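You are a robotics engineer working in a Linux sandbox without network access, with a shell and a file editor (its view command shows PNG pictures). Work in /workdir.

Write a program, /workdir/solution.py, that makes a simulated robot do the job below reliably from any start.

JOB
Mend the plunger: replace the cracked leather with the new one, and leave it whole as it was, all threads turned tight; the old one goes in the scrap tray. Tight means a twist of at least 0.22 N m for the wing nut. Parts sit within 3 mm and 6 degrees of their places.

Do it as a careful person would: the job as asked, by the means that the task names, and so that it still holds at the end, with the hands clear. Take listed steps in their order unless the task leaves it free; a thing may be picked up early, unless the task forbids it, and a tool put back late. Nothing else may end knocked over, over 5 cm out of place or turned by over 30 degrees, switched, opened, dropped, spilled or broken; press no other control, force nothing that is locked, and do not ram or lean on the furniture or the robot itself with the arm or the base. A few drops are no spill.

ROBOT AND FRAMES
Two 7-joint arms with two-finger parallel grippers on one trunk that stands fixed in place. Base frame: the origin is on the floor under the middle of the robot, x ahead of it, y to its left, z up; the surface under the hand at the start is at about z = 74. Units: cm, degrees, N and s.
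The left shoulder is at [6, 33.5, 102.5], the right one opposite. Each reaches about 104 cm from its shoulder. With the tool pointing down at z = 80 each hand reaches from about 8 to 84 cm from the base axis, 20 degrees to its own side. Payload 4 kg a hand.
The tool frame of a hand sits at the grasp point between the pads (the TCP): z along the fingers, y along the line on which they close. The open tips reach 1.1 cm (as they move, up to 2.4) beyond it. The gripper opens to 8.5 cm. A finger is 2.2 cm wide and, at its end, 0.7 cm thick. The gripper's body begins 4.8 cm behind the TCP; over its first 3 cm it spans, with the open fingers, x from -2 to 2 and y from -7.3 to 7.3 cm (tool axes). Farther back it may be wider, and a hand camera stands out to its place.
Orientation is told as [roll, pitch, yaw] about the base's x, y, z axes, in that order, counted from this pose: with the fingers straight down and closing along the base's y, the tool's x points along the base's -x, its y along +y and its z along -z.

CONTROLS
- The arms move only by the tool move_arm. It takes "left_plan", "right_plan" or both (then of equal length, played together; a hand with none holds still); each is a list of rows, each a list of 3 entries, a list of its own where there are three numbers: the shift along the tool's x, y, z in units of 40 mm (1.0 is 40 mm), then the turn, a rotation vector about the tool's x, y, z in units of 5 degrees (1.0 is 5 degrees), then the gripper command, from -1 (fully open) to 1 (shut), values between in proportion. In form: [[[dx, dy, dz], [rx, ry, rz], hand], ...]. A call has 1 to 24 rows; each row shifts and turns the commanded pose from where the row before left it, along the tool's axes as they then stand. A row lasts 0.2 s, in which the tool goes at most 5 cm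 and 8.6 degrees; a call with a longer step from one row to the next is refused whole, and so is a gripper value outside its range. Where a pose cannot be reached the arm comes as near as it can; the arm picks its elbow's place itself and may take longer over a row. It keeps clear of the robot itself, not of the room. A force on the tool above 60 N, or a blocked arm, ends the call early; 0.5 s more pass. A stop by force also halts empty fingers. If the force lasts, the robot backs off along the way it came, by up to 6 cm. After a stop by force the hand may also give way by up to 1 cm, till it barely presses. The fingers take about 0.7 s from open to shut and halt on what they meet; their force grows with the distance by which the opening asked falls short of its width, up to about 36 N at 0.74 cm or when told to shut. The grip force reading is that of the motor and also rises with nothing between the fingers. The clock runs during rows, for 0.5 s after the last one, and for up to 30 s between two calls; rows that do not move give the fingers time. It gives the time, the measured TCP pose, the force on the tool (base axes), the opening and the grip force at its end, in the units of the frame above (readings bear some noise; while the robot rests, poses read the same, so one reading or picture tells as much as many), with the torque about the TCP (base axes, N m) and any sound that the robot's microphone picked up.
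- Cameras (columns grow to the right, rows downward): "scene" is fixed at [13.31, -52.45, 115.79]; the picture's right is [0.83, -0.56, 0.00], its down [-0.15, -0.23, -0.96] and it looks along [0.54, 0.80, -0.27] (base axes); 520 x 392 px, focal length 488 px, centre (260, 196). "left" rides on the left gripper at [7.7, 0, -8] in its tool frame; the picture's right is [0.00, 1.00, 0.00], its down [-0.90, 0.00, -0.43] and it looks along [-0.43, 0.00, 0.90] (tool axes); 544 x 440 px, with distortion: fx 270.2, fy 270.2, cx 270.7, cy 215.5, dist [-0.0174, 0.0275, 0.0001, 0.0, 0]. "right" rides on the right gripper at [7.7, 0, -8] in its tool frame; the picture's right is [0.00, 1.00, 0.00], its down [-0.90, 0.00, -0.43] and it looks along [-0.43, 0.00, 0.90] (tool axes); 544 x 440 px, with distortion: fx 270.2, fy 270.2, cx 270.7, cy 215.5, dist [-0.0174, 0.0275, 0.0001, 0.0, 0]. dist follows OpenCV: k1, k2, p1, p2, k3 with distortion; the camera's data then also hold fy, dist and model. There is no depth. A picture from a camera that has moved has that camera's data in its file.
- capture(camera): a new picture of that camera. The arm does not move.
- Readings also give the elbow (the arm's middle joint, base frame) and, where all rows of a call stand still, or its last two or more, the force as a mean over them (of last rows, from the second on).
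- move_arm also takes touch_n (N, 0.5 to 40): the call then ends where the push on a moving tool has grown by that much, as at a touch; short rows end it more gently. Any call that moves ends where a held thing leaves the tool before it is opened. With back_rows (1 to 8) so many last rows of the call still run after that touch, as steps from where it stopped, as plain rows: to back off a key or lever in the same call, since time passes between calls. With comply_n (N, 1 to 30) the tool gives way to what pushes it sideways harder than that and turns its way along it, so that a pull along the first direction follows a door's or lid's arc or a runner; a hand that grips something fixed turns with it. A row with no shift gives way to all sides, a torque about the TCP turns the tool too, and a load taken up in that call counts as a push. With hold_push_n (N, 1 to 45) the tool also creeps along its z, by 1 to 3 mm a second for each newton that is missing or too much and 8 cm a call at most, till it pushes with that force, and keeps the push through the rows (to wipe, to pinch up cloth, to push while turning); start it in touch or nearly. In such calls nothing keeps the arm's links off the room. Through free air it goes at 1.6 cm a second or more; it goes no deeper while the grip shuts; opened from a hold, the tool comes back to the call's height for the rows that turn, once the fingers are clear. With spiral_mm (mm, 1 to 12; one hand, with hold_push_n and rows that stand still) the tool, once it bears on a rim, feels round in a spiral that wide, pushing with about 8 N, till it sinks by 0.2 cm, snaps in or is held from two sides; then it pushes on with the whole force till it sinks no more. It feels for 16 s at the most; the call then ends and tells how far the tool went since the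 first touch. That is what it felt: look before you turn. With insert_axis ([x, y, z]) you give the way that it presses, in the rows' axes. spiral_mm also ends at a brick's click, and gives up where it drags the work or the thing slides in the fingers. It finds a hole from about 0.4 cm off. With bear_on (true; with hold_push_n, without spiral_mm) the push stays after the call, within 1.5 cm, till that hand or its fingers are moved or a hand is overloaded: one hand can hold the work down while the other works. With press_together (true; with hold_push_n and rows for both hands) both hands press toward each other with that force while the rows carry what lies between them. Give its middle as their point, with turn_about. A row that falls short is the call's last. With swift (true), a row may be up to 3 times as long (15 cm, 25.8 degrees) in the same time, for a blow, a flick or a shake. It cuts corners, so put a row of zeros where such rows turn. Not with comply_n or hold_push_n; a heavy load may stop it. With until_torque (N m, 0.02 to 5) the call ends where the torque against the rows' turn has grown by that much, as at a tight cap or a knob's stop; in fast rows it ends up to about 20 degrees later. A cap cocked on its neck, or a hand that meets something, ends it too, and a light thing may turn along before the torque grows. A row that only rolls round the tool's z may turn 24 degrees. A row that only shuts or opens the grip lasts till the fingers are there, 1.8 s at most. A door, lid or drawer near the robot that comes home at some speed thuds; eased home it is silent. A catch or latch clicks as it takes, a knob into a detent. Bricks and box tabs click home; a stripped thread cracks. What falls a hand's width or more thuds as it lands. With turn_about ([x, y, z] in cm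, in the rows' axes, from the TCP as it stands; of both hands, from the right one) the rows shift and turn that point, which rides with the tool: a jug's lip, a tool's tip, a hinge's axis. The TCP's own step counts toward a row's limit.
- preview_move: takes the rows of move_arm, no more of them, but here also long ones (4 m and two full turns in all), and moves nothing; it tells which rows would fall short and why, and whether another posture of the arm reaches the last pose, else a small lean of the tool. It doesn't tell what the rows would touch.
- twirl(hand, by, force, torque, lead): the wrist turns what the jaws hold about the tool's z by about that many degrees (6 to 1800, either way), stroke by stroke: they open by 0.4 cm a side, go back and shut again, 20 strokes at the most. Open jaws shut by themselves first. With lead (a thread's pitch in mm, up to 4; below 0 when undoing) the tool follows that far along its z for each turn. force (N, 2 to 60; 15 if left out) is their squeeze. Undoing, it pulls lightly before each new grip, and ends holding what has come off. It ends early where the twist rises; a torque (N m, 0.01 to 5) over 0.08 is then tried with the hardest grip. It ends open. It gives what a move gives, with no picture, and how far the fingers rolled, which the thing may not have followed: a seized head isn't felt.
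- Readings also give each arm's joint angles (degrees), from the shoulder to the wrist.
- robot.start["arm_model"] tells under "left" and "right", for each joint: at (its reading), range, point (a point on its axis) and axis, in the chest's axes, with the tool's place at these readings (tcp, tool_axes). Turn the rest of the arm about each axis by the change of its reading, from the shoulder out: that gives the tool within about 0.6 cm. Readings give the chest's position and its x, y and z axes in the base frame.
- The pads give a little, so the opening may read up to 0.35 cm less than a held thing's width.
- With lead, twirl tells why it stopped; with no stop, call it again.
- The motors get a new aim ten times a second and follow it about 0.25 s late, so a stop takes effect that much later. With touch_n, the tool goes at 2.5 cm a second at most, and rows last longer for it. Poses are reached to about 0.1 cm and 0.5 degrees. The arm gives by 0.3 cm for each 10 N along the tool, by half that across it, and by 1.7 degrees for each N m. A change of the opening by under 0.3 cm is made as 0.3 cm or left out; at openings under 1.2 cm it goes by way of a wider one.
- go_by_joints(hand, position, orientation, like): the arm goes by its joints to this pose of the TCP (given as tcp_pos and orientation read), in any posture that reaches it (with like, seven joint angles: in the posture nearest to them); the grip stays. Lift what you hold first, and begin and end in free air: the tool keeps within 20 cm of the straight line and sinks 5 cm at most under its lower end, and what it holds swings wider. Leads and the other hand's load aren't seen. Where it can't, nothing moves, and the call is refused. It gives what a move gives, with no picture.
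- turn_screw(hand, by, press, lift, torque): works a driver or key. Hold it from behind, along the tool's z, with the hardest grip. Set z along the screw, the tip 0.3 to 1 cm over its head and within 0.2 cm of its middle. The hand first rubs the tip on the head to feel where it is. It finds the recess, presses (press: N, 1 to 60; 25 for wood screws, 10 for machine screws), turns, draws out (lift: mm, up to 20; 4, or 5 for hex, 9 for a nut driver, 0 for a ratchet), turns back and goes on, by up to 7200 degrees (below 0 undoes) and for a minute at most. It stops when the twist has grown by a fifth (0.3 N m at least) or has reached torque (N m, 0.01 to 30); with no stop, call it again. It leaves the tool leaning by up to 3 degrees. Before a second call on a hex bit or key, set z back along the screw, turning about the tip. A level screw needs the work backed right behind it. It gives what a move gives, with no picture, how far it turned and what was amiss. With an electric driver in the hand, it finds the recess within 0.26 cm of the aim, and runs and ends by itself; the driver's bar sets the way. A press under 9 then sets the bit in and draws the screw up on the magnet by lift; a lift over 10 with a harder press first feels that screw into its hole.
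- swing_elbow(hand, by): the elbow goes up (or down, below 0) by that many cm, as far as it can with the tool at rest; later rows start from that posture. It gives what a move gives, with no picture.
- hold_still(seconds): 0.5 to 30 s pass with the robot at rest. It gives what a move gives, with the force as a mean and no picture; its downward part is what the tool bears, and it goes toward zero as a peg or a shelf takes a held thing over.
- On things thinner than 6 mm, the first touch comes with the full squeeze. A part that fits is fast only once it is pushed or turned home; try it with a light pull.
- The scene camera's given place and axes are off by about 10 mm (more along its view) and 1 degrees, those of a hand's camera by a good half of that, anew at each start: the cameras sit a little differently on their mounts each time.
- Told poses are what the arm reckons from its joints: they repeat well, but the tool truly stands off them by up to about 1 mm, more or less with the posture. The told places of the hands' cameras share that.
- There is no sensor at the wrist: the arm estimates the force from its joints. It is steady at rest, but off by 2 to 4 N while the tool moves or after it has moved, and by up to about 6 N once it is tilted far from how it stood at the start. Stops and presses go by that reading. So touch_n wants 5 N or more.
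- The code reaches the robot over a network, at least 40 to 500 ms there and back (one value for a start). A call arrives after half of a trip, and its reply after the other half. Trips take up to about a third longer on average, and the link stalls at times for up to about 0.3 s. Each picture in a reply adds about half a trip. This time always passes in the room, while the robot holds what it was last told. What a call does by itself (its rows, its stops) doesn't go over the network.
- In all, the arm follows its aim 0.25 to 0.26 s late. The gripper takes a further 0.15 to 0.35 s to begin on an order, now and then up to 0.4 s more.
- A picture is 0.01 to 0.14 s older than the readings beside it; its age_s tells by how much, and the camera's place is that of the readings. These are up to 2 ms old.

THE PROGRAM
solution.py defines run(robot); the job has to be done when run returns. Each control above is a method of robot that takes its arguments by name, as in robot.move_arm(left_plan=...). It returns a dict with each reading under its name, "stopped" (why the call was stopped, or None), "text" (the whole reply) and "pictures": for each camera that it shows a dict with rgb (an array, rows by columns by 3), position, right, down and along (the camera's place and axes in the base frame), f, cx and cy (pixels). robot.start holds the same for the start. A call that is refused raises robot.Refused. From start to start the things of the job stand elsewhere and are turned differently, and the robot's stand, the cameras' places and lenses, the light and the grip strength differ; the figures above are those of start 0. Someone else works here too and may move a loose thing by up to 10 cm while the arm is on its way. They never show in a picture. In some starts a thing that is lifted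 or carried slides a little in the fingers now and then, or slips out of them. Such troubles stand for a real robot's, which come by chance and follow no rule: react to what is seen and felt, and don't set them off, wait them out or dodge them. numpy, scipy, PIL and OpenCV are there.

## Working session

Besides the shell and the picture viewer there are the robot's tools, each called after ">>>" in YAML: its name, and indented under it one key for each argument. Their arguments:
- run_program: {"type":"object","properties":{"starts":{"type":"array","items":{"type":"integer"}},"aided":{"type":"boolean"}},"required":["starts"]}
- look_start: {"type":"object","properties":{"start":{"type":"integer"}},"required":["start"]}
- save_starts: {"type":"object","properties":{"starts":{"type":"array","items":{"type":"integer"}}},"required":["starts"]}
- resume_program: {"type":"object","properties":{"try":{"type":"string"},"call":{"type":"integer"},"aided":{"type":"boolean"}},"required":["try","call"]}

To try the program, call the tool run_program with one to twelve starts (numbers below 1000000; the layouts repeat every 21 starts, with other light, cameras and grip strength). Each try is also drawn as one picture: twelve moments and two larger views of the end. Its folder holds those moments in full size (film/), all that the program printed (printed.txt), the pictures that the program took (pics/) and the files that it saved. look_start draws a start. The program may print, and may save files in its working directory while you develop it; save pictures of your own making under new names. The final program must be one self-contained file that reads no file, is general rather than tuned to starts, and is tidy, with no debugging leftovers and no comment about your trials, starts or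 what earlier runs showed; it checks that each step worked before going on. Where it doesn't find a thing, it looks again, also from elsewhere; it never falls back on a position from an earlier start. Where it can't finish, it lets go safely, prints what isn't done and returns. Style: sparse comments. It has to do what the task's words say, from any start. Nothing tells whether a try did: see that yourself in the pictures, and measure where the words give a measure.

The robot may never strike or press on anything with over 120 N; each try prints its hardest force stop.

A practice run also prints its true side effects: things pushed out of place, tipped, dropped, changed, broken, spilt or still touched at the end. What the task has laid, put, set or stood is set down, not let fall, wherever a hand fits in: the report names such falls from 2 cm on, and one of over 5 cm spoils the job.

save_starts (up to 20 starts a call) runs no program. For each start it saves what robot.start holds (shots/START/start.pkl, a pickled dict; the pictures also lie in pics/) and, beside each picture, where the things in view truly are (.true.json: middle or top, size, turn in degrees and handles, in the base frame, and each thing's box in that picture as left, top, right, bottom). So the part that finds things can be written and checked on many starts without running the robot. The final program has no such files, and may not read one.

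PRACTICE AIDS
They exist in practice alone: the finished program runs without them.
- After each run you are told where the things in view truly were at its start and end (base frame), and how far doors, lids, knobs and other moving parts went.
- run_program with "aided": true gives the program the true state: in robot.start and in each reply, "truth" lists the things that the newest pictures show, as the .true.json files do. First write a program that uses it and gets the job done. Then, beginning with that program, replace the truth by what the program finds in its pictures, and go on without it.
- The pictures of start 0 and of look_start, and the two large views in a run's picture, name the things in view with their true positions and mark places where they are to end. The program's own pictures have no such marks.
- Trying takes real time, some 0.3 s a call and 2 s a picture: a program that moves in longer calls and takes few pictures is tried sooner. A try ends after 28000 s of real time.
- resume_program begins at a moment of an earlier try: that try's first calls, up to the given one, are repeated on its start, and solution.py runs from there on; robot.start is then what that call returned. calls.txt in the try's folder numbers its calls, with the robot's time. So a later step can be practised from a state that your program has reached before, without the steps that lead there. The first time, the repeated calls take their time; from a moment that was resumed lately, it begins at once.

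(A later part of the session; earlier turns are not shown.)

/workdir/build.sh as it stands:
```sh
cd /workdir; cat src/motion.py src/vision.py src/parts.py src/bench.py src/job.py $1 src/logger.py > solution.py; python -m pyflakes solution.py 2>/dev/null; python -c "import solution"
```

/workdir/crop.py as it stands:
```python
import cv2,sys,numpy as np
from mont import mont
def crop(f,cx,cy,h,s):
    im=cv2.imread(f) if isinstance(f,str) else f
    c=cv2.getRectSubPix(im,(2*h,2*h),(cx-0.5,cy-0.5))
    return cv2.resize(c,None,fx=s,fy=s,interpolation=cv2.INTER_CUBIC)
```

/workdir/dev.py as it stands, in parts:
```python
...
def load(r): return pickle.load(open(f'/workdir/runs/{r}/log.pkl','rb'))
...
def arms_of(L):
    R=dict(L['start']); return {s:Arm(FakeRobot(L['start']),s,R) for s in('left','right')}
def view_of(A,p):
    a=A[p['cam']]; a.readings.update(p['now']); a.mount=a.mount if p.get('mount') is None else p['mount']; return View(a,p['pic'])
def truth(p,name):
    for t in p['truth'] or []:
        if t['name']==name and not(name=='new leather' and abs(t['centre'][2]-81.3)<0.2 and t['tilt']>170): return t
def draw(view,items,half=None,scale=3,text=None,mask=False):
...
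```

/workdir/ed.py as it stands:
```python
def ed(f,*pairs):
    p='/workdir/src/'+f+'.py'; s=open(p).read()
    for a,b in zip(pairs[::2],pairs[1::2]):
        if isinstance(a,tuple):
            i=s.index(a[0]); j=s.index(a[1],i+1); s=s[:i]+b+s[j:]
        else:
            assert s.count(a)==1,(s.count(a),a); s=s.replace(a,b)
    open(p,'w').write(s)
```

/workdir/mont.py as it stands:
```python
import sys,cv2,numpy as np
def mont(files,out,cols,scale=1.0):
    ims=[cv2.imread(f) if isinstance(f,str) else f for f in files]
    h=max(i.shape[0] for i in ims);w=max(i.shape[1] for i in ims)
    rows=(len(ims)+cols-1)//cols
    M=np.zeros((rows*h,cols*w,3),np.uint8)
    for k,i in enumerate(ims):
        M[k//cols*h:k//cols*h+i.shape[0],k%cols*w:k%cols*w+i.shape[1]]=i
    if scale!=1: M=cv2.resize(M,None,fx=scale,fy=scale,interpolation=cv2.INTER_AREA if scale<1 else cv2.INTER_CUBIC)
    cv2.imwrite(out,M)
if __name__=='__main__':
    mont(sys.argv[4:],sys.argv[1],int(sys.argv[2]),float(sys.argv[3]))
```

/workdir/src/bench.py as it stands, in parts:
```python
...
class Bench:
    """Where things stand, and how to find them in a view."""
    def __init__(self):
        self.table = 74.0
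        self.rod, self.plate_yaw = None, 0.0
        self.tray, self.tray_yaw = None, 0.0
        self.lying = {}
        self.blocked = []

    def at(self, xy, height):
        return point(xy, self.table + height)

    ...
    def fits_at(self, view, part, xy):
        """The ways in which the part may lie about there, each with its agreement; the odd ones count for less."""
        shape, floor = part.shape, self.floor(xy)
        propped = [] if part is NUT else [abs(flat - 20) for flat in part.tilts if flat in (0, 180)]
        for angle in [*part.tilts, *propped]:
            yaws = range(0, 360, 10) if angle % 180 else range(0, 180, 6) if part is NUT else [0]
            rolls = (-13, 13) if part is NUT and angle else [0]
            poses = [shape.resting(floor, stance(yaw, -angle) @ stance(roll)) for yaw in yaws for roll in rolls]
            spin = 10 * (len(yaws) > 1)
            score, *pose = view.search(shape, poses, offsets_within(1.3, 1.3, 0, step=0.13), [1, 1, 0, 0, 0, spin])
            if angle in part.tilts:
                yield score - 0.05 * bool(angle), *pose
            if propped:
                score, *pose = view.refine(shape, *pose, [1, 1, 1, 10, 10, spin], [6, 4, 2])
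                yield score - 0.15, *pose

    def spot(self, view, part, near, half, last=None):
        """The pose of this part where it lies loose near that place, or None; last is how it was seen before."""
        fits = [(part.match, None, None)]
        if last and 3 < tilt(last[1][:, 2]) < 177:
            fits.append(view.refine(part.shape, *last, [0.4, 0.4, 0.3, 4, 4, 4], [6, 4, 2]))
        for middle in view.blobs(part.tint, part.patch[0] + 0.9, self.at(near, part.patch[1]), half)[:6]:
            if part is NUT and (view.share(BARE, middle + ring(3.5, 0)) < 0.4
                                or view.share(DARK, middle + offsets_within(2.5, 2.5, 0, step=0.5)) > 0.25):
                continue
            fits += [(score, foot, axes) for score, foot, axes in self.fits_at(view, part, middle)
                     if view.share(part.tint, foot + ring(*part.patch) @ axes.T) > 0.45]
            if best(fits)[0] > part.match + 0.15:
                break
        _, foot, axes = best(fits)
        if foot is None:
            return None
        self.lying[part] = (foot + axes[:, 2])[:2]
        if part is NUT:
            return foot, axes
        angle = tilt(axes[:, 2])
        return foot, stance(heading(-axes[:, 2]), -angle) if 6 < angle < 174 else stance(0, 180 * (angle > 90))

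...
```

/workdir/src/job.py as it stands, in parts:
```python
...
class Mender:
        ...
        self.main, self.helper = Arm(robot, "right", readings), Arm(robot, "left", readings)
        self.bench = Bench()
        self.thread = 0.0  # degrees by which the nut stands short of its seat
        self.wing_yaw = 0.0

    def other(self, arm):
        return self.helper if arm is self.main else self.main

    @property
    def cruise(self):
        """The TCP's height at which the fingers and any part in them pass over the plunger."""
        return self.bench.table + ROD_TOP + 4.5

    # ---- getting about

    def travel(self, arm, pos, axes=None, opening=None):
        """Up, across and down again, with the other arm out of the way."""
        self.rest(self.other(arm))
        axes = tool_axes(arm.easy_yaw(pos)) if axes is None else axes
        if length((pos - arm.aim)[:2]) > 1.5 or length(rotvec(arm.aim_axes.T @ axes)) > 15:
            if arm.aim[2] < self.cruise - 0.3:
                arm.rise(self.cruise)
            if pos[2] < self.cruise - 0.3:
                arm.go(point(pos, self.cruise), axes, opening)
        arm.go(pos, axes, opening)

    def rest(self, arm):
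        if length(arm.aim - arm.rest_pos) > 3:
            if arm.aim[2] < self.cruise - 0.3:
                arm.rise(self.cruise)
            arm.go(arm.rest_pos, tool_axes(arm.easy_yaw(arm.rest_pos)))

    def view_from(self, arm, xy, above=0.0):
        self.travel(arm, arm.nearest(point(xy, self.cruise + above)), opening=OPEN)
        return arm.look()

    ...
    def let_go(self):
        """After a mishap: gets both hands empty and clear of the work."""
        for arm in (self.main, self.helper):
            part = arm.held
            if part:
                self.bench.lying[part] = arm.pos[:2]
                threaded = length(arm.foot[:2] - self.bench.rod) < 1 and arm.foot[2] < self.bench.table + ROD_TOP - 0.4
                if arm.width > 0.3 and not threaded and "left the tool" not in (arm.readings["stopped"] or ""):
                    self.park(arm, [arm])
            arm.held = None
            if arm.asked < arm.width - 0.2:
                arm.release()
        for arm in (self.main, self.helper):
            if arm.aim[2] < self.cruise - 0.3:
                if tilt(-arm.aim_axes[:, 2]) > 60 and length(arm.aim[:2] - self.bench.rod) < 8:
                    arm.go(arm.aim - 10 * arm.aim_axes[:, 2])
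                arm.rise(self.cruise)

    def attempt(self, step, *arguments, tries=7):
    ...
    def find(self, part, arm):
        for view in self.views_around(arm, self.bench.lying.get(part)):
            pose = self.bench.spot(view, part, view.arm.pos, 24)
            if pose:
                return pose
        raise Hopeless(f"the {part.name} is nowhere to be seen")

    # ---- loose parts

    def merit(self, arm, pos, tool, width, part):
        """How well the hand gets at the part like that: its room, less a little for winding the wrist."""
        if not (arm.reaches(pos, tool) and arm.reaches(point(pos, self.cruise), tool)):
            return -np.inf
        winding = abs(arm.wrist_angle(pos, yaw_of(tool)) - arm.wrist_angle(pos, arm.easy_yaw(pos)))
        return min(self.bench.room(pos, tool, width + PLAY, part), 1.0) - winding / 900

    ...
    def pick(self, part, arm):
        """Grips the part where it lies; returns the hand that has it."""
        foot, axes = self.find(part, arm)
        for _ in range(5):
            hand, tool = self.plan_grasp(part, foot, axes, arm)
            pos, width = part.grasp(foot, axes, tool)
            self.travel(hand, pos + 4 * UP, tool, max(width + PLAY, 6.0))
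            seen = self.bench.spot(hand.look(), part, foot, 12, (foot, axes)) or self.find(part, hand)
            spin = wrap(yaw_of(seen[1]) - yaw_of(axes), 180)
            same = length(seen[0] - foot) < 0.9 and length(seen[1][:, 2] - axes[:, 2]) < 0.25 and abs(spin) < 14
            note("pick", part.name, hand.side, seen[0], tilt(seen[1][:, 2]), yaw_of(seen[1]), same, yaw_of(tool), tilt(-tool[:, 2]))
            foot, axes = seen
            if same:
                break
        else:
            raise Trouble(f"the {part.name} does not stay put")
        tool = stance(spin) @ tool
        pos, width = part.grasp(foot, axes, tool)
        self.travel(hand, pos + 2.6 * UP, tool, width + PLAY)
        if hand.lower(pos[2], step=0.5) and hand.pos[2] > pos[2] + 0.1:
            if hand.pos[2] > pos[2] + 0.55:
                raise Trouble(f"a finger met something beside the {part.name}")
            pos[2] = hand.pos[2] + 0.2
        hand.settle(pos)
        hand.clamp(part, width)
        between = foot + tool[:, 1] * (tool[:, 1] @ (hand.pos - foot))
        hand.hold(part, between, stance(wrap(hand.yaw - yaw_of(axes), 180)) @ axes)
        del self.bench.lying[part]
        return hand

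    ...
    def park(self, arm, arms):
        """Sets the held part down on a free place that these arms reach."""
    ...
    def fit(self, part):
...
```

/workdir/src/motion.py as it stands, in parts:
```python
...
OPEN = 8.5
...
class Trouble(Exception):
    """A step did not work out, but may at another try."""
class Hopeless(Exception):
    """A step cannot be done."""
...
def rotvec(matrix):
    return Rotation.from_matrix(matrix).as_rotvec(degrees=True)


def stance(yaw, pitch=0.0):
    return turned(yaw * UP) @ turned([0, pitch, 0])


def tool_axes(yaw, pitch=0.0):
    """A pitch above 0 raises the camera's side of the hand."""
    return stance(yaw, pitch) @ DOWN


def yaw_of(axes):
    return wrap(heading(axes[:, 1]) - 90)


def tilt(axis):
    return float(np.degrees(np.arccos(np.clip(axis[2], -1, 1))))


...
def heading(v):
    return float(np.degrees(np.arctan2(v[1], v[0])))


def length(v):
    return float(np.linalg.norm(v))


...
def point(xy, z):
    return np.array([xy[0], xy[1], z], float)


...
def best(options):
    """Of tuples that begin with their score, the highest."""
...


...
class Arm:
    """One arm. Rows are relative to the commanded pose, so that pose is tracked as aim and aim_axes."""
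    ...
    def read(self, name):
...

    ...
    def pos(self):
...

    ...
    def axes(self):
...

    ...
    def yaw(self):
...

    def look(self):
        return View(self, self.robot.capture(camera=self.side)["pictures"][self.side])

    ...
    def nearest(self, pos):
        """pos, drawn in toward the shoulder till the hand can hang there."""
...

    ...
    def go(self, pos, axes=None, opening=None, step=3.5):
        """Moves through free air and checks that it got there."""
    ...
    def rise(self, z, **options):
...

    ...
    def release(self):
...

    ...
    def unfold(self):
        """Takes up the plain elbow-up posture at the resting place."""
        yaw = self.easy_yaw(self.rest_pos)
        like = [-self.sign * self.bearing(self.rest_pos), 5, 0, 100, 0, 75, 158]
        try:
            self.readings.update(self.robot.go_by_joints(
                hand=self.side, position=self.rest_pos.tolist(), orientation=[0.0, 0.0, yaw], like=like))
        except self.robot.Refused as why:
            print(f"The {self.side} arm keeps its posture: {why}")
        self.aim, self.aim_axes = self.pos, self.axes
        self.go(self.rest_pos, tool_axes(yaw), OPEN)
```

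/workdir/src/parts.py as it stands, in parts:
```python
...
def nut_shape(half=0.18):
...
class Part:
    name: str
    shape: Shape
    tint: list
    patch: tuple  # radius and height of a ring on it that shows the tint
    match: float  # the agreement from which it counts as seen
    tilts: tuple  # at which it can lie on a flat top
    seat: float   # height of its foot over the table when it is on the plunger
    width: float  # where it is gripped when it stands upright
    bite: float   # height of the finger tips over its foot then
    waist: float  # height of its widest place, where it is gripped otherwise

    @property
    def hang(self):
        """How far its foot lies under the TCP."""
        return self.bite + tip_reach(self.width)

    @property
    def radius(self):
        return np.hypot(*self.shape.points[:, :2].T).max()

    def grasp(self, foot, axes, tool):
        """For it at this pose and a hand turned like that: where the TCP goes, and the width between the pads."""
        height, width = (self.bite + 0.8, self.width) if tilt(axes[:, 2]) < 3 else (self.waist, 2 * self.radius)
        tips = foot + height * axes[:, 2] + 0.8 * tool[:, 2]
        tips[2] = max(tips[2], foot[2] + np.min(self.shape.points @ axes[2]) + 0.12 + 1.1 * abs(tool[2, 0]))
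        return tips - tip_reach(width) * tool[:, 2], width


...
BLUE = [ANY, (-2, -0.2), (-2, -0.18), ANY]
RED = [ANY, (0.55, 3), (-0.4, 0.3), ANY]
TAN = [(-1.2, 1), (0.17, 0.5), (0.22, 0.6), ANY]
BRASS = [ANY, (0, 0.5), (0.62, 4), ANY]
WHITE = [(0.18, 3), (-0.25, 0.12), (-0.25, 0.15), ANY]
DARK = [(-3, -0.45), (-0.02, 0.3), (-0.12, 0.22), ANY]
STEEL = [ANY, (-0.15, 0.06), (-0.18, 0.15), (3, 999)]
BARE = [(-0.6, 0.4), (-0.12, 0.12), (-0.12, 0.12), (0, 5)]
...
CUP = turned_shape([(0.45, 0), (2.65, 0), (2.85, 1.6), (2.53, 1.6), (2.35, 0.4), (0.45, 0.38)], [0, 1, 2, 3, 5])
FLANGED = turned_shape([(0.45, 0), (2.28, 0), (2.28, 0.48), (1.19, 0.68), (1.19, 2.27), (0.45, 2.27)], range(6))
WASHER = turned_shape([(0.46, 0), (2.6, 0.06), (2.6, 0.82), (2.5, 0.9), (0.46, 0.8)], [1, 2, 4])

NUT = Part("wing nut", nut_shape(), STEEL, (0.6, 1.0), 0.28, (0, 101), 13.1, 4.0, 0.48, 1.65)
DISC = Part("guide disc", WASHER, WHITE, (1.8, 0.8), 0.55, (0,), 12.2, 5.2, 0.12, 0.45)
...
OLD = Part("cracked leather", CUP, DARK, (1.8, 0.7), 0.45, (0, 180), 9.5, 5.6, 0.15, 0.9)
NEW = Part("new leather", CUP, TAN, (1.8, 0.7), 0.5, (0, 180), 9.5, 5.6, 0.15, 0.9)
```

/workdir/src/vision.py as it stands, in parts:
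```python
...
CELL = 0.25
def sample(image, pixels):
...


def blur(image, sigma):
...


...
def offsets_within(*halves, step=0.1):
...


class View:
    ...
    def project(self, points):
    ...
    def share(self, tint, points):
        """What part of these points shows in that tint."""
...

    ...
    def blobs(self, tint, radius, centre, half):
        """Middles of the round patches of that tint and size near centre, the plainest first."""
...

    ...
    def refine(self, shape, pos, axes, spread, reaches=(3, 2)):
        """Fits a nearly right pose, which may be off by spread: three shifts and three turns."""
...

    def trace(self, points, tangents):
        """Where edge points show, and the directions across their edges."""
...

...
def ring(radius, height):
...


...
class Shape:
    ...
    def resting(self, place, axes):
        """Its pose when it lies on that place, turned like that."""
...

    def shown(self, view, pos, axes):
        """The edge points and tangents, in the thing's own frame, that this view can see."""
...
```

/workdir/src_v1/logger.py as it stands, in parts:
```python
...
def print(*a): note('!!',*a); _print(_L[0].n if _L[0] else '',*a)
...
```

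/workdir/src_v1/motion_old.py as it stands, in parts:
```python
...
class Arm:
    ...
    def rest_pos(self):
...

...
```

```bash
cd /workdir && python - <<'EOF'
from ed import ed
ed('parts','0.28, (0, 101), 13.1','0.28, (0, 101, 180), 13.1')
ed('bench','if part is NUT and angle else [0]','if part is NUT and angle % 180 else [0]')
EOF
cat > t9.py <<'EOF'
from dev import *
from multiprocessing import Pool
def one(r):
    cv2.setNumThreads(1)
    L=load(r); A=arms_of(L); out=[]; rod=tray=None; part=NUT
    for p in L['pics']:
        t=truth(p,'plunger spacer'); rod=np.array(t['centre'][:2]) if t else rod
        t=truth(p,'scrap tray'); tray=np.array(t['centre'][:2]) if t else tray
        if not('pick' in p['tag'] or 'find/' in p['tag']) or rod is None: continue
        if r<'025' and p['n']%3: continue
        view=view_of(A,p); B=Bench(); B.rod=rod; B.tray=tray; t=truth(p,'wing nut')
        for k,middle in enumerate(view.blobs(part.tint, part.patch[0] + 0.9, B.at(view.arm.pos, part.patch[1]), 24)[:10]):
            bare=view.share(BARE, middle + ring(3.5, 0)); pts=middle + offsets_within(2.5, 2.5, 0, step=0.5)
            sh=[view.share(T,pts) for T in (DARK,TAN,BRASS,WHITE,BLUE,RED)]
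            true=bool(t and t['centre'][2]<77 and length((middle-t['centre'])[:2])<2)
            if not true and (bare<0.4 or sh[0]>0.25): continue
            f=[(s,view.share(part.tint, foot + ring(*part.patch) @ axes.T),tilt(axes[:,2]),len(part.shape.shown(view,foot,axes)[0])) for s,foot,axes in B.fits_at(view,part,middle)]
            f=[x for x in f if x[1]>0.45] or [(0,0,0,0)]
            near=min([(length((middle-q['centre'])[:2]),q['name']) for q in p['truth'] if 'centre' in q])
            out.append((true,max(f),r,p['n'],k,length(view.eye-middle),bare,sh,near,t and t['tilt']))
    return out
if __name__=='__main__':
    R=sum(Pool(2).map(one,[os.path.basename(r) for r in sys.argv[1:]],1),[]); pickle.dump(R,open('v/nut.pkl','wb'))
    def show(x): print(np.array(x[1]),x[2],x[3],'rank',x[4],'d%.0f'%x[5],'bare%.2f'%x[6],np.array(x[7]),'%.1f'%x[8][0],x[8][1],x[9])
    T=sorted([x for x in R if x[0]],key=lambda x:x[1]); F=sorted([x for x in R if not x[0]],key=lambda x:x[1])[::-1]
    print(len(T),len(F),np.percentile([x[1][0] for x in T],[10,25,50,75]),np.bincount([x[4] for x in T])); [show(x) for x in T[:14]]; print(); [show(x) for x in F[:16]]
EOF
time python t9.py runs/022_* runs/024_* runs/025_* runs/026_* runs/027_*
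```

```text
Still running in the background as job /tmp/bash_jobs.1000/c54b2507fcad (pid 4770).
```

```bash
cat /tmp/bash_jobs.1000/c54b2507fcad/stdout /tmp/bash_jobs.1000/c54b2507fcad/stderr
```

```text
109 1276 [0.36 0.42 0.47 0.54] [102   3   0   1   2   0   0   0   1]
[0 0 0 0] 025_start7 40 rank 0 d34 bare0.57 [0.03 0.   0.   0.09 0.   0.  ] 1.7 wing nut 101
[0 0 0 0] 027_start7 108 rank 8 d14 bare0.56 [0.32 0.   0.15 0.03 0.   0.  ] 2.0 wing nut 180
[  0.22   0.72   0.   124.  ] 022_start7 294 rank 0 d27 bare1.00 [0.06 0.   0.   0.02 0.   0.  ] 0.4 wing nut 101
[  0.33   1.   101.   127.  ] 027_start7 151 rank 1 d35 bare0.87 [0.03 0.   0.   0.02 0.   0.  ] 1.7 wing nut 116
[  0.34   1.   101.   124.  ] 027_start7 151 rank 0 d36 bare0.91 [0.03 0.   0.   0.02 0.   0.  ] 1.0 wing nut 116
[  0.34   1.   101.   122.  ] 027_start7 132 rank 0 d30 bare1.00 [0.03 0.   0.   0.01 0.   0.  ] 0.7 wing nut 116
[  0.34   1.   101.   134.  ] 022_start7 387 rank 0 d27 bare1.00 [0.06 0.   0.   0.02 0.   0.  ] 0.4 wing nut 101
[  0.34   1.     0.   126.  ] 022_start4 252 rank 0 d26 bare1.00 [0.02 0.   0.   0.01 0.   0.  ] 0.1 wing nut 0
[  0.35   0.47 101.   122.  ] 027_start7 104 rank 0 d28 bare0.75 [0.05 0.   0.02 0.06 0.   0.  ] 1.3 wing nut 180
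[  0.35   1.     0.   124.  ] 022_start4 231 rank 0 d30 bare1.00 [0.05 0.   0.   0.   0.   0.  ] 0.2 wing nut 0
[  0.35   1.   101.   119.  ] 022_start7 318 rank 0 d16 bare0.93 [0.09 0.   0.   0.   0.   0.  ] 0.3 wing nut 101
[  0.36   1.   101.   126.  ] 027_start7 187 rank 0 d28 bare0.79 [0.04 0.   0.07 0.02 0.   0.  ] 0.2 wing nut 116
[  0.37   1.   101.   129.  ] 027_start7 191 rank 1 d19 bare0.63 [0.11 0.   0.05 0.03 0.   0.  ] 0.6 wing nut 116
[  0.37   1.     0.   128.  ] 022_start18 213 rank 0 d31 bare1.00 [0.03 0.   0.   0.   0.   0.  ] 0.5 wing nut 0

[  0.56   0.57 101.    47.  ] 027_start7 108 rank 2 d33 bare0.41 [0.   0.   0.   0.46 0.   0.  ] 1.7 nylon guide disc 180
[  0.55   0.47 101.    92.  ] 027_start7 108 rank 1 d25 bare0.49 [0.05 0.05 0.   0.11 0.   0.  ] 5.5 new leather 180
[  0.51   0.63 101.    46.  ] 027_start7 136 rank 0 d34 bare0.46 [0.   0.   0.   0.18 0.03 0.  ] 9.0 new leather 116
[  0.51   0.64 101.   112.  ] 027_start7 136 rank 4 d27 bare0.53 [0.08 0.07 0.   0.07 0.   0.  ] 5.1 new leather 116
[  0.48   0.56 101.    44.  ] 026_start7 203 rank 0 d26 bare0.41 [0.08 0.   0.   0.27 0.   0.  ] 3.6 nylon guide disc 0
[  0.48   0.65 101.   130.  ] 024_start12 414 rank 5 d36 bare0.80 [0.   0.   0.   0.51 0.   0.  ] 19.0 scrap tray 0
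[ 0.47  0.57  0.   70.  ] 026_start7 166 rank 0 d25 bare0.62 [0.06 0.   0.   0.18 0.   0.  ] 3.3 nylon guide disc 0
[  0.47   0.64 101.    95.  ] 027_start7 37 rank 3 d32 bare0.57 [0.19 0.   0.   0.   0.   0.  ] 2.8 cracked leather 180
[  0.46   0.5  101.   105.  ] 026_start7 57 rank 2 d26 bare0.56 [0.07 0.04 0.   0.14 0.   0.  ] 5.6 new leather 0
[  0.46   0.75 101.    46.  ] 026_start7 245 rank 2 d26 bare0.41 [0.07 0.   0.   0.25 0.   0.  ] 3.7 nylon guide disc 0
[  0.45   1.   101.   138.  ] 025_start7 65 rank 2 d31 bare0.69 [0.02 0.   0.   0.34 0.   0.  ] 2.5 nylon guide disc 101
[  0.45   0.9  101.   127.  ] 022_start18 192 rank 4 d34 bare0.62 [0.   0.   0.   0.39 0.   0.  ] 14.2 new leather 0
[ 0.44  0.52  0.   54.  ] 026_start7 142 rank 0 d25 bare0.61 [0.05 0.   0.   0.16 0.   0.  ] 3.3 nylon guide disc 0
[  0.44   0.47 101.    52.  ] 026_start7 211 rank 0 d32 bare0.49 [0.   0.   0.   0.   0.01 0.  ] 6.2 nylon guide disc 0
[  0.44   1.   101.   121.  ] 022_start10 402 rank 2 d34 bare0.82 [0.01 0.   0.   0.39 0.   0.  ] 14.9 scrap tray 0
[ 0.44  0.59  0.   65.  ] 026_start7 134 rank 0 d25 bare0.64 [0.05 0.   0.   0.2  0.   0.  ] 3.3 nylon guide disc 0

real	12m28.984s
user	21m39.182s
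sys	0m0.875s
```

```bash
cd /workdir && cat > t10.py <<'EOF'
from dev import *
from multiprocessing import Pool
R=pickle.load(open('v/nut.pkl','rb')); R=[x for x in R if x[0] or x[1][0]>0.27]
def one(r):
    cv2.setNumThreads(1)
    L=load(r); A=arms_of(L); out=[]; rod=tray=None; part=NUT
    for p in L['pics']:
        t=truth(p,'plunger spacer'); rod=np.array(t['centre'][:2]) if t else rod
        t=truth(p,'scrap tray'); tray=np.array(t['centre'][:2]) if t else tray
        X=[x for x in R if x[2]==r and x[3]==p['n']]
        if not X: continue
        view=view_of(A,p); B=Bench(); B.rod=rod; B.tray=tray
        bl=view.blobs(part.tint, part.patch[0] + 0.9, B.at(view.arm.pos, part.patch[1]), 24)
        for x in X: out.append((x,bl[x[4]],list(B.fits_at(view,part,bl[x[4]])),truth(p,'wing nut')))
    return out
if __name__=='__main__':
    print(len(R)); O=sum(Pool(2).map(one,sorted({x[2] for x in R}),1),[]); pickle.dump(O,open('v/nut2.pkl','wb'))
EOF
time python t10.py
```

```text
332
real	2m52.546s
user	5m32.731s
sys	0m1.029s
```

```bash
cd /workdir && cat > t11.py <<'EOF'
from dev import *
from scipy.linalg import eigvalsh
O=pickle.load(open('v/nut2.pkl','rb')); out=[]; ims={}
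def even(self,shape,pos,axes):
    points, tangents = shape.shown(self, pos, axes)
    if len(points)<20: return 0
    pixels,n=self.trace(pos+points@axes.T,tangents@axes.T); nx,ny=n.T[...,None]
    gx, gy = (sample(slope, pixels) for slope in self.slopes)
    across, along = ((gx * nx + gy * ny) ** 2).sum(-1), ((gx * ny - gy * nx) ** 2).sum(-1)
    w=(across - along) / (across + along + (2.5 * self.grain) ** 2)
    return eigvalsh(n.T*w@n,n.T@n)[0]
for r in sorted({o[0][2] for o in O}):
    L=load(r); A=arms_of(L)
    for p in L['pics']:
        X=[o for o in O if o[0][2]==r and o[0][3]==p['n']]
        if not X: continue
        v=view_of(A,p)
        for x,mid,fits,t in X:
            s,foot,axes=best(fits); c=foot+1.15*axes[:,2]
            e=even(v,NUT.shape,foot,axes); vis=sample(v.clear,v.project(c+ring(2.3,0))).mean()
            chart,_=v.chart(STEEL,mid,8); resp=(blur(chart,.55*1.5/CELL)-blur(chart,1.1*1.5/CELL))[32,32]
            good=x[0] and length(c-t['centre'])<0.5
            out.append((good,x[0],np.array([s,e,resp,vis,v.share(STEEL,foot+NUT.shape.points@axes.T),v.share(STEEL,c+ring(3.2,0)),v.share(BARE,c+ring(3.2,0)),tilt(axes[:,2])]),r,p['n'],x[8][1],x[9],draw(v,[(NUT.shape,foot,axes)],45,2,f'{s:.2f} {e:.2f} {resp:.2f}')))
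pickle.dump(out,open('v/nut3.pkl','wb'))
G=[o for o in out if o[0]]; F=[o for o in out if not o[1]]; M=[o for o in out if o[1] and not o[0]]
print(np.percentile([o[2] for o in G],[0,5,25,50,95,100],axis=0)); print(np.percentile([o[2] for o in F],[0,5,50,75,95,100],axis=0))
for o in M: print(o[2:7])
F.sort(key=lambda o:-o[2][1]); G.sort(key=lambda o:o[2][1])
for o in F[:10]: print('F',o[2:7])
for o in G[:8]: print('G',o[2:7])
mont([o[-1] for o in F[:16]+G[:8]+M[:8]],'v/a.png',8)
EOF
time python t11.py
```

```text
[[  0.34   0.25   0.2    0.56   0.38   0.     0.52   0.  ]
 [  0.37   0.33   0.37   0.94   0.81   0.     0.74   0.  ]
 [  0.43   0.39   0.4    1.     0.95   0.     1.     0.  ]
 [  0.48   0.44   0.41   1.     0.99   0.     1.     0.  ]
 [  0.66   0.61   0.44   1.     1.     0.06   1.   180.  ]
 [  0.74   0.71   0.44   1.     1.     0.2    1.   180.  ]]
[[  0.27  -0.4    0.11   0.33   0.02   0.     0.21   0.  ]
 [  0.28  -0.19   0.13   0.48   0.2    0.02   0.3    0.  ]
 [  0.35   0.2    0.24   1.     0.53   0.18   0.52 101.  ]
 [  0.4    0.27   0.31   1.     0.64   0.24   0.62 101.  ]
 [  0.48   0.35   0.38   1.     0.81   0.32   0.71 101.  ]
 [  0.71   0.63   0.4    1.     1.     0.59   0.85 180.  ]]
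(array([  0.43,   0.38,   0.28,   0.86,   0.95,   0.21,   0.52, 101.  ]), '022_start2', 234, 'wing nut', 0)
(array([  0.29,   0.21,   0.41,   1.  ,   0.41,   0.  ,   1.  , 101.  ]), '022_start7', 294, 'wing nut', 101)
(array([0.42, 0.05, 0.34, 0.41, 0.33, 0.03, 0.44, 0.  ]), '025_start7', 40, 'wing nut', 101)
(array([  0.35,   0.15,   0.34,   1.  ,   0.51,   0.06,   0.72, 101.  ]), '027_start7', 104, 'wing nut', 180)
(array([  0.26,   0.16,   0.13,   1.  ,   0.11,   0.06,   0.38, 101.  ]), '027_start7', 108, 'wing nut', 180)
(array([  0.39,   0.4 ,   0.39,   1.  ,   0.78,   0.05,   1.  , 101.  ]), '027_start7', 124, 'wing nut', 116)
(array([  0.34,   0.36,   0.4 ,   1.  ,   0.67,   0.05,   0.99, 101.  ]), '027_start7', 132, 'wing nut', 116)
(array([  0.4 ,   0.43,   0.33,   1.  ,   0.66,   0.18,   0.88, 101.  ]), '027_start7', 136, 'wing nut', 116)
(array([  0.34,   0.25,   0.37,   1.  ,   0.74,   0.13,   0.95, 101.  ]), '027_start7', 151, 'wing nut', 116)
(array([  0.33,   0.31,   0.35,   1.  ,   0.98,   0.14,   1.  , 101.  ]), '027_start7', 151, 'wing nut', 116)
(array([  0.42,   0.19,   0.25,   0.41,   0.27,   0.02,   0.28, 101.  ]), '027_start7', 154, 'wing nut', 116)
(array([  0.36,   0.4 ,   0.39,   1.  ,   0.71,   0.07,   0.8 , 101.  ]), '027_start7', 187, 'wing nut', 116)
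F (array([  0.61,   0.63,   0.26,   0.36,   0.15,   0.12,   0.31, 180.  ]), '022_start4', 231, 'nylon guide disc', 0)
F (array([  0.58,   0.55,   0.17,   1.  ,   0.02,   0.06,   0.56, 101.  ]), '026_start7', 104, 'new leather', 0)
F (array([  0.55,   0.5 ,   0.35,   1.  ,   0.32,   0.18,   0.41, 101.  ]), '027_start7', 108, 'new leather', 180)
F (array([  0.51,   0.46,   0.17,   0.52,   0.23,   0.  ,   0.51, 101.  ]), '026_start7', 146, 'cracked leather', 0)
F (array([  0.51,   0.43,   0.32,   1.  ,   0.56,   0.28,   0.43, 101.  ]), '027_start7', 136, 'new leather', 116)
F (array([  0.5 ,   0.38,   0.24,   0.75,   0.53,   0.1 ,   0.59, 101.  ]), '027_start7', 104, 'nylon guide disc', 180)
F (array([  0.37,   0.38,   0.15,   1.  ,   0.26,   0.13,   0.5 , 101.  ]), '025_start7', 67, 'new leather', 101)
F (array([0.47, 0.37, 0.25, 0.81, 0.49, 0.11, 0.83, 0.  ]), '026_start7', 176, 'nylon guide disc', 0)
F (array([  0.37,   0.37,   0.34,   0.69,   0.84,   0.18,   0.47, 101.  ]), '026_start7', 293, 'plunger follower', 0)
F (array([  0.32,   0.36,   0.18,   0.83,   0.72,   0.11,   0.63, 101.  ]), '022_start9', 231, 'wing nut', 0)
G (array([0.35, 0.25, 0.41, 1.  , 0.82, 0.  , 1.  , 0.  ]), '022_start4', 231, 'wing nut', 0)
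G (array([  0.35,   0.3 ,   0.43,   1.  ,   0.94,   0.  ,   1.  , 101.  ]), '022_start7', 318, 'wing nut', 101)
G (array([  0.34,   0.32,   0.42,   1.  ,   0.8 ,   0.  ,   1.  , 101.  ]), '022_start7', 387, 'wing nut', 101)
G (array([0.41, 0.32, 0.44, 1.  , 0.99, 0.  , 1.  , 0.  ]), '022_start9', 207, 'wing nut', 0)
G (array([0.37, 0.33, 0.43, 1.  , 0.89, 0.  , 1.  , 0.  ]), '022_start18', 213, 'wing nut', 0)
G (array([0.34, 0.33, 0.41, 1.  , 0.99, 0.  , 1.  , 0.  ]), '022_start4', 252, 'wing nut', 0)
G (array([  0.42,   0.33,   0.4 ,   1.  ,   1.  ,   0.  ,   1.  , 101.  ]), '022_start7', 303, 'wing nut', 101)
G (array([  0.37,   0.34,   0.37,   0.95,   0.93,   0.07,   0.62, 101.  ]), '027_start7', 191, 'wing nut', 116)
real	0m6.487s
user	0m6.120s
sys	0m0.620s
```

View /workdir/v/a.png

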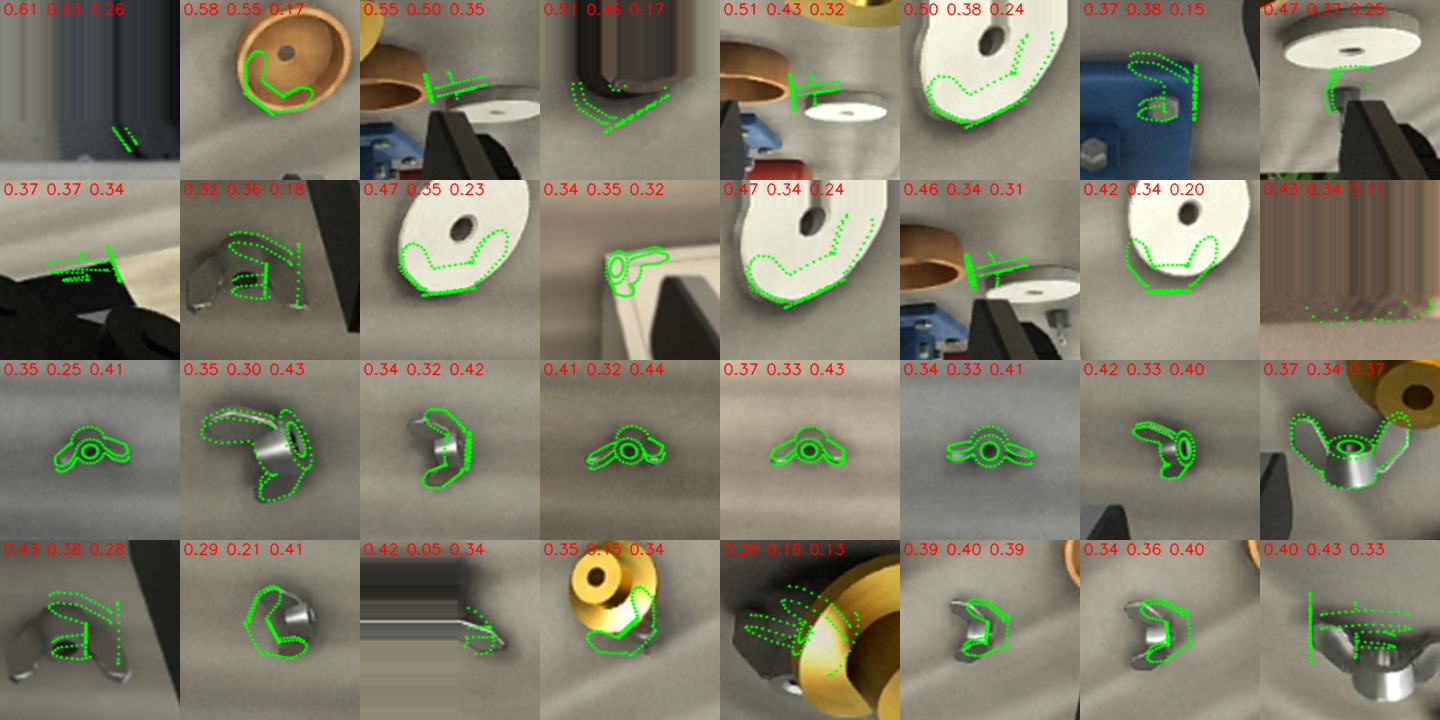

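```bash
cd /workdir && python - <<'EOF'
from dev import *
out=pickle.load(open('v/nut3.pkl','rb'))
G=[o for o in out if o[0]]; F=[o for o in out if not o[1]]
d=lambda o:o[2][4]-o[2][5]
F.sort(key=lambda o:-d(o)); G.sort(key=d)
for o in F[:12]: print('F',o[2:7])
for o in G[:7]: print('G',o[2:7])
EOF
```

```text
F (array([ 0.34, -0.24,  0.34,  1.  ,  1.  ,  0.24,  0.61,  0.  ]), '022_start12', 189, 'new leather', 0)
F (array([ 0.33, -0.19,  0.34,  1.  ,  1.  ,  0.25,  0.61,  0.  ]), '024_start12', 207, 'new leather', 0)
F (array([  0.42,   0.27,   0.4 ,   1.  ,   0.77,   0.04,   0.7 , 180.  ]), '022_start12', 189, 'new leather', 0)
F (array([  0.42,   0.29,   0.4 ,   1.  ,   0.74,   0.05,   0.7 , 180.  ]), '024_start12', 207, 'plunger spacer', 0)
F (array([  0.37,   0.37,   0.34,   0.69,   0.84,   0.18,   0.47, 101.  ]), '026_start7', 293, 'plunger follower', 0)
F (array([  0.38,   0.14,   0.2 ,   1.  ,   0.73,   0.09,   0.66, 101.  ]), '022_start12', 192, 'new leather', 0)
F (array([ 0.3 , -0.18,  0.32,  1.  ,  0.89,  0.25,  0.63,  0.  ]), '024_start12', 207, 'new leather', 0)
F (array([  0.34,   0.35,   0.32,   0.81,   0.92,   0.3 ,   0.54, 101.  ]), '022_start17', 198, 'new leather', 0)
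F (array([ 0.37, -0.09,  0.26,  1.  ,  0.79,  0.17,  0.49,  0.  ]), '022_start4', 441, 'nylon guide disc', 0)
F (array([  0.32,   0.36,   0.18,   0.83,   0.72,   0.11,   0.63, 101.  ]), '022_start9', 231, 'wing nut', 0)
F (array([0.27, 0.2 , 0.31, 1.  , 0.81, 0.21, 0.46, 0.  ]), '022_start2', 360, 'cracked leather', 0)
F (array([  0.33,   0.22,   0.34,   1.  ,   0.86,   0.26,   0.55, 101.  ]), '026_start7', 279, 'nylon guide disc', 0)
G (array([0.47, 0.41, 0.2 , 1.  , 0.38, 0.  , 1.  , 0.  ]), '027_start7', 5, 'wing nut', 0)
G (array([0.61, 0.53, 0.39, 0.56, 0.73, 0.  , 0.52, 0.  ]), '022_start8', 183, 'wing nut', 0)
G (array([0.68, 0.64, 0.4 , 0.66, 0.79, 0.04, 0.66, 0.  ]), '026_start7', 22, 'wing nut', 0)
G (array([0.52, 0.43, 0.32, 1.  , 0.99, 0.2 , 0.8 , 0.  ]), '022_start2', 234, 'wing nut', 0)
G (array([0.43, 0.39, 0.34, 1.  , 0.8 , 0.  , 1.  , 0.  ]), '022_start4', 213, 'wing nut', 0)
G (array([  0.34,   0.32,   0.42,   1.  ,   0.8 ,   0.  ,   1.  , 101.  ]), '022_start7', 387, 'wing nut', 101)
G (array([0.42, 0.38, 0.38, 1.  , 0.81, 0.  , 1.  , 0.  ]), '022_start4', 258, 'wing nut', 0)
```

```bash
cd /workdir && python - <<'EOF'
from ed import ed
ed('parts','''    tilts: tuple  # at which it can lie on a flat top
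''','''    lies: list    # tilts, and rolls about its own axis, at which it can lie on a flat top
''',('NUT = Part("wing nut"','NEW = Part('),'''UPRIGHT, FLIPPED = (0, 0), (180, 0)
NUT_LIES = [UPRIGHT, (101, -13), (101, 13), (116, 0), FLIPPED]

NUT = Part("wing nut", nut_shape(), STEEL, (0.6, 1.0), 0.28, NUT_LIES, 13.1, 4.0, 0.48, 1.65)
DISC = Part("guide disc", WASHER, WHITE, (1.8, 0.8), 0.55, [UPRIGHT], 12.2, 5.2, 0.12, 0.45)
FOLLOWER = Part("follower", FLANGED, BRASS, (1.7, 0.6), 0.45, [UPRIGHT, (121, 0), FLIPPED], 9.9, 2.4, 1.3, 0.3)
OLD = Part("cracked leather", CUP, DARK, (1.8, 0.7), 0.45, [UPRIGHT, FLIPPED], 9.5, 5.6, 0.15, 0.9)
''','0.5, (0, 180), 9.5','0.5, [UPRIGHT, FLIPPED], 9.5')
ed('bench',('        propped = [] if part is NUT','            spin = 10'),'''        propped = [] if part is NUT else [(abs(lie[0] - 20), 0) for lie in part.lies if lie in (UPRIGHT, FLIPPED)]
        for angle, roll in part.lies + propped:
            yaws = range(0, 360, 10) if angle % 180 else range(0, 180, 6) if part is NUT else [0]
            poses = [shape.resting(floor, stance(yaw, -angle) @ stance(roll)) for yaw in yaws]
''','if angle in part.tilts:','if (angle, roll) in part.lies:',
('    def spot(self, view','        _, foot, axes = best(fits)'),'''    def looks_like(self, view, part, foot, axes):
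        """Steel has no colour of its own: away from where it was left, the nut has to stand out plainly."""
        middle = foot + axes[:, 2]
        if part is NUT and length(middle[:2] - self.lying.get(NUT, self.rod)) > 2:
            return view.share(STEEL, foot + NUT.shape.points @ axes.T) - view.share(STEEL, middle + ring(3.2, 0)) > 0.68
        return view.share(part.tint, foot + ring(*part.patch) @ axes.T) > 0.45

    def spot(self, view, part, near, half, last=None):
        """The pose of this part where it lies loose near that place, or None; last is how it was seen before."""
        fits = [(part.match, None, None)]
        if last and 3 < tilt(last[1][:, 2]) < 177:
            fits.append(view.refine(part.shape, *last, [0.4, 0.4, 0.3, 4, 4, 4], [6, 4, 2]))
        for middle in view.blobs(part.tint, part.patch[0] + 0.9, self.at(near, part.patch[1]), half)[:6]:
            if any(length((middle - decoy)[:2]) < 2.5 for decoy in self.decoys):
                continue
            if part is not NUT or view.share(BARE, middle + ring(3.5, 0)) + view.share(BLUE, middle + ring(3.5, 0)) > 0.45:
                fits += [fit for fit in self.fits_at(view, part, middle) if self.looks_like(view, part, *fit[1:])]
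            if best(fits)[0] > part.match + 0.15:
                break
''','''        self.blocked = []
''','''        self.blocked = []  # places that proved not to be free
        self.decoys = []  # places where the part being sought proved not to be
''')
ed('motion','''def tilt(axis):''','''def pitch_of(axes):
    return heading([-axes[2, 2], axes[2, 0]])


def steep(axes):
    """These axes, but leaning no more than the wrist allows at any yaw."""
    return tool_axes(yaw_of(axes), np.clip(pitch_of(axes), -28, 28))


def tilt(axis):''','''    def look(self):''','''    @property
    def wrist_flipped(self):
        return self.read("joint angles")[5] < -5

    def look(self):''','self.go(self.rest_pos, tool_axes(yaw), OPEN)','self.go(self.rest_pos, tool_axes(yaw))')
ed('job',('        if length((pos - arm.aim)[:2]) > 1.5','    def rest('),'''        if length((pos - arm.aim)[:2]) > 1.5 or length(rotvec(arm.aim_axes.T @ axes)) > 15:
            self.lift(arm)
            if pos[2] < self.cruise - 0.3:
                arm.go(point(pos, self.cruise), steep(axes), opening)
        arm.go(pos, axes, opening)

    def lift(self, arm):
        if arm.aim[2] < self.cruise - 0.3 or abs(pitch_of(arm.aim_axes)) > 30:
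            arm.go(point(arm.aim, self.cruise), steep(arm.aim_axes))
        if arm.wrist_flipped:
            arm.go(arm.nearest(point(arm.aim, arm.rest_pos[2])))
            arm.unfold()

''','''        arm.release()
        arm.rise(self.cruise)
''','''        arm.release()
        self.lift(arm)
''','''        raise Hopeless(f"the {part.name} is nowhere to be seen")

    # ---- loose''','''        doubtful, self.bench.decoys = self.bench.decoys, []
        raise (Trouble if doubtful else Hopeless)(f"the {part.name} is nowhere to be seen")

    # ---- loose''','''            seen = self.bench.spot(hand.look(), part, foot, 12, (foot, axes)) or self.find(part, hand)
''','''            seen = self.bench.spot(hand.look(), part, foot, 12, (foot, axes))
            if not seen:
                self.bench.decoys.append(foot + axes[:, 2])
                seen = self.find(part, hand)
''','''        tool = stance(spin) @ tool
''','''        self.bench.decoys.clear()
        tool = stance(spin) @ tool
''')
EOF
python - <<'EOF'
from dev import *
J={'left':[],'right':[]}
for r in glob.glob('runs/022_*')+glob.glob('runs/024_*'):
    for c in load(os.path.basename(r))['calls']:
        s=c['side']; J[s].append(c[s+'_joint angles']+[abs(c[s+'_orientation'][1]),c[s+'_tcp_pos'][2]])
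for s in J:
    a=np.array(J[s])
    for m in (a[:,7]<30,(a[:,7]<30)&(a[:,8]>92),a[:,7]>30):
        if m.any(): print(s,a[m].min(0),a[m].max(0))
EOF
grep -n STEP runs/022_start9/notes.txt; grep -E "rod|mount|tray|down|pick new" runs/022_start9/notes.txt | grep -v "on rod" | head -12
```

```text
left [-70.6    0.3  -59.1   22.3   -7.2   28.8   84.1    0.    76.08] [ 65.8   63.9   34.4  120.6   48.1   99.4  163.1    0.6  104.56]
left [-70.6    0.3  -59.1   22.3   -7.1   51.8   97.2    0.    92.38] [ 65.8   61.3   34.4  111.7   33.9   99.4  163.1    0.6  104.56]
left [ -62.1   46.3  -65.4   84.8 -133.9   12.4  142.3   79.6   84.3] [ 29.1   92.5   15.4  124.4  -51.    85.5  176.5   80.4   95.41]
right [ -24.5     0.    -46.7    19.    -48.     13.6  -126.1     0.     76.06] [ 61.5   70.    66.7  133.6   43.4  100.2  161.9   24.   104.65]
right [ -24.5     0.    -46.7    19.    -44.8    45.2  -126.1     0.     92.08] [ 61.5   65.3   62.9  122.    35.2  100.2  161.9   24.   104.65]
1:0 STEP find the plunger 0.0
2:8 STEP feel the table 17.8
4:13 STEP measure the plunger 28.3
6:23 STEP find the scrap tray 43.0
9:30 STEP take off the wing nut 57.4
15:123 STEP take off the guide disc 263.3
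20:141 STEP take off the follower 291.2
25:167 STEP take off the cracked leather 352.5
30:183 STEP fit the new leather 380.1
34:205 STEP fit the follower 413.1
38:227 STEP fit the guide disc 455.5
42:245 STEP start the wing nut 481.6
45:266 STEP tighten the wing nut 516.4
52:335 STEP put the cracked leather in the scrap tray 699.9
23 rod [63.03  5.11] [0.7  0.03 0.48 0.11 0.84 0.13]
23 STEP find the scrap tray 43.0
30 mount [-0.38  1.07 -0.54 -0.9  -0.26 -0.41]
30 tray [63.68 31.97] 0.0
121 down wing nut 0.26
139 down guide disc -0.05
165 down follower 0.11
181 down cracked leather -0.02
335 STEP put the cracked leather in the scrap tray 699.9
358 down cracked leather 0.01
362 !! The plunger is mended and the cracked leather is in the scrap tray.
```

```bash
cd /workdir && python - <<'EOF'
from ed import ed
ed('job','''            if not seen:
                self.bench.decoys.append(foot + axes[:, 2])
                seen = self.find(part, hand)
''','''            if not seen and part is NUT:
                self.bench.decoys.append(foot + axes[:, 2])
            seen = seen or self.find(part, hand)
''')
ed('bench','places where the part being sought proved not to be','places where something was mistaken for the nut')
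EOF
cat > src/exp.py <<'EOF'

def run(robot):
    M=Mender(robot); B=M.bench; a=M.main; R=a.readings
    B.rod=np.array([63.03,5.11]); B.tray=np.array([63.68,31.97]); a.mount=np.array([0.7,0.03,0.48,0.11,0.84,0.13]); M.helper.mount=np.array([-0.38,1.07,-0.54,-0.9,-0.26,-0.41])
    NM={NUT:'wing nut',DISC:'nylon guide disc',FOLLOWER:'plunger follower',OLD:'cracked leather',NEW:'new leather'}
    def T(p): return [(t['centre'],t['yaw'],t['tilt']) for t in R['truth'] if t['name']==NM[p] and t['centre'][2]!=81.3]
    M.view_from(a,(50,0),10)
    B.lying={p:np.array(T(p)[0][0][:2]) for p in NM if T(p)}
    def forced(p0):
        def plan(part,foot,axes,arm):
            ang=tilt(axes[:,2]); O=[]
            for turn in ([180] if ang>60 else [0,180] if part is NUT else range(0,360,10)):
                for h in (a,M.helper):
                    tool=tool_axes(yaw_of(axes)+turn,p0); pos,w=part.grasp(foot,axes,tool); O.append((M.merit(h,pos,tool,w,part)-.3*(h is not a),h,tool))
            if best(O)[0]<-5: raise Trouble('no forced grasp')
            return best(O)[1:]
        return plan
    lp=Arm.level_pitch
    for part,moves in SEQ:
        try:
            for p0,p1 in moves:
                M.plan_grasp=forced(p0); h=M.pick(part,a)
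                Arm.level_pitch=p1; M.park(h,[h]); Arm.level_pitch=lp
        except (Trouble,Hopeless) as e: print('FAIL0',e); Arm.level_pitch=lp; M.let_go()
        del M.plan_grasp
        try:
            M.view_from(a,B.lying[part]); a.rise(M.cruise); print('toppled',part.name,T(part))
            M.attempt(M.take,part,a,tries=3); print('taken',T(part))
            M.park(a,[a])
        except (Trouble,Hopeless) as e: print('FAIL',e); M.let_go()
SEQ=[(NUT,[(-28,75)]),(FOLLOWER,[(-28,75)]),(NEW,[(-45,75)]),(NUT,[(-28,75),(0,75)])]
EOF
sh build.sh src/exp.py
```

```text
(no output)
```

>>> resume_program:
  try: "022_start9"
  call: 183
  aided: true

```text
start 9: the program ran to its end; ended at 906 s after 254 calls; force stops 0; side effects: none; picture: runs/028_start9/film.png
truly, at the start (base frame, cm): new leather middle [63.0, 5.0, 81.3], turned -90.0 degrees; plunger spacer middle [63.0, 5.0, 82.8], turned -90.0 degrees; new leather middle [62.4, -10.8, 74.8], turned 99.0 degrees; plunger follower middle [63.0, 5.0, 85.0], turned -90.0 degrees; nylon guide disc middle [63.0, 5.0, 86.6], turned -90.0 degrees; wing nut middle [63.0, 5.0, 88.2], turned -90.0 degrees; cracked leather middle [63.0, 5.0, 84.3], turned -90.0 degrees; scrap top [64.0, 32.0, 74.4], turned -90.0 degrees
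truly, at the end (base frame, cm): new leather middle [63.0, 5.0, 81.3], turned -90.0 degrees; plunger spacer middle [63.1, 5.0, 82.8], turned -90.0 degrees; new leather middle [44.0, 13.0, 74.8], turned 101.0 degrees; plunger follower middle [50.7, -22.8, 75.1], turned -17.0 degrees; nylon guide disc middle [39.0, 2.0, 74.4], turned -81.0 degrees; wing nut middle [51.1, 5.0, 75.1], turned 90.0 degrees; cracked leather middle [48.0, -4.9, 74.8], turned -87.0 degrees; scrap top [64.0, 32.0, 74.4], turned -90.0 degrees; scrap tray middle [64.0, 32.0, 75.2], turned -90.0 degrees; plunger leaflet middle [88.4, 10.0, 87.3], turned -94.0 degrees
31 toppled wing nut [([50.5, -22.3, 74.7], 23.0, 116)]
59 taken [([50.7, -22.1, 75.2], -157.0, 0)]
86 toppled follower [([50.8, -22.0, 75.6], -41.0, 122)]
117 taken [([50.6, -22.0, 75.2], -17.0, 0)]
118 FAIL the follower slipped out of the fingers
143 toppled new leather []
171 taken [([58.3, -16.0, 74.8], 101.0, 0)]
217 toppled wing nut [([56.3, -13.3, 74.7], -169.0, 101)]
247 taken [([57.2, -13.9, 75.2], 44.0, 0)]
```

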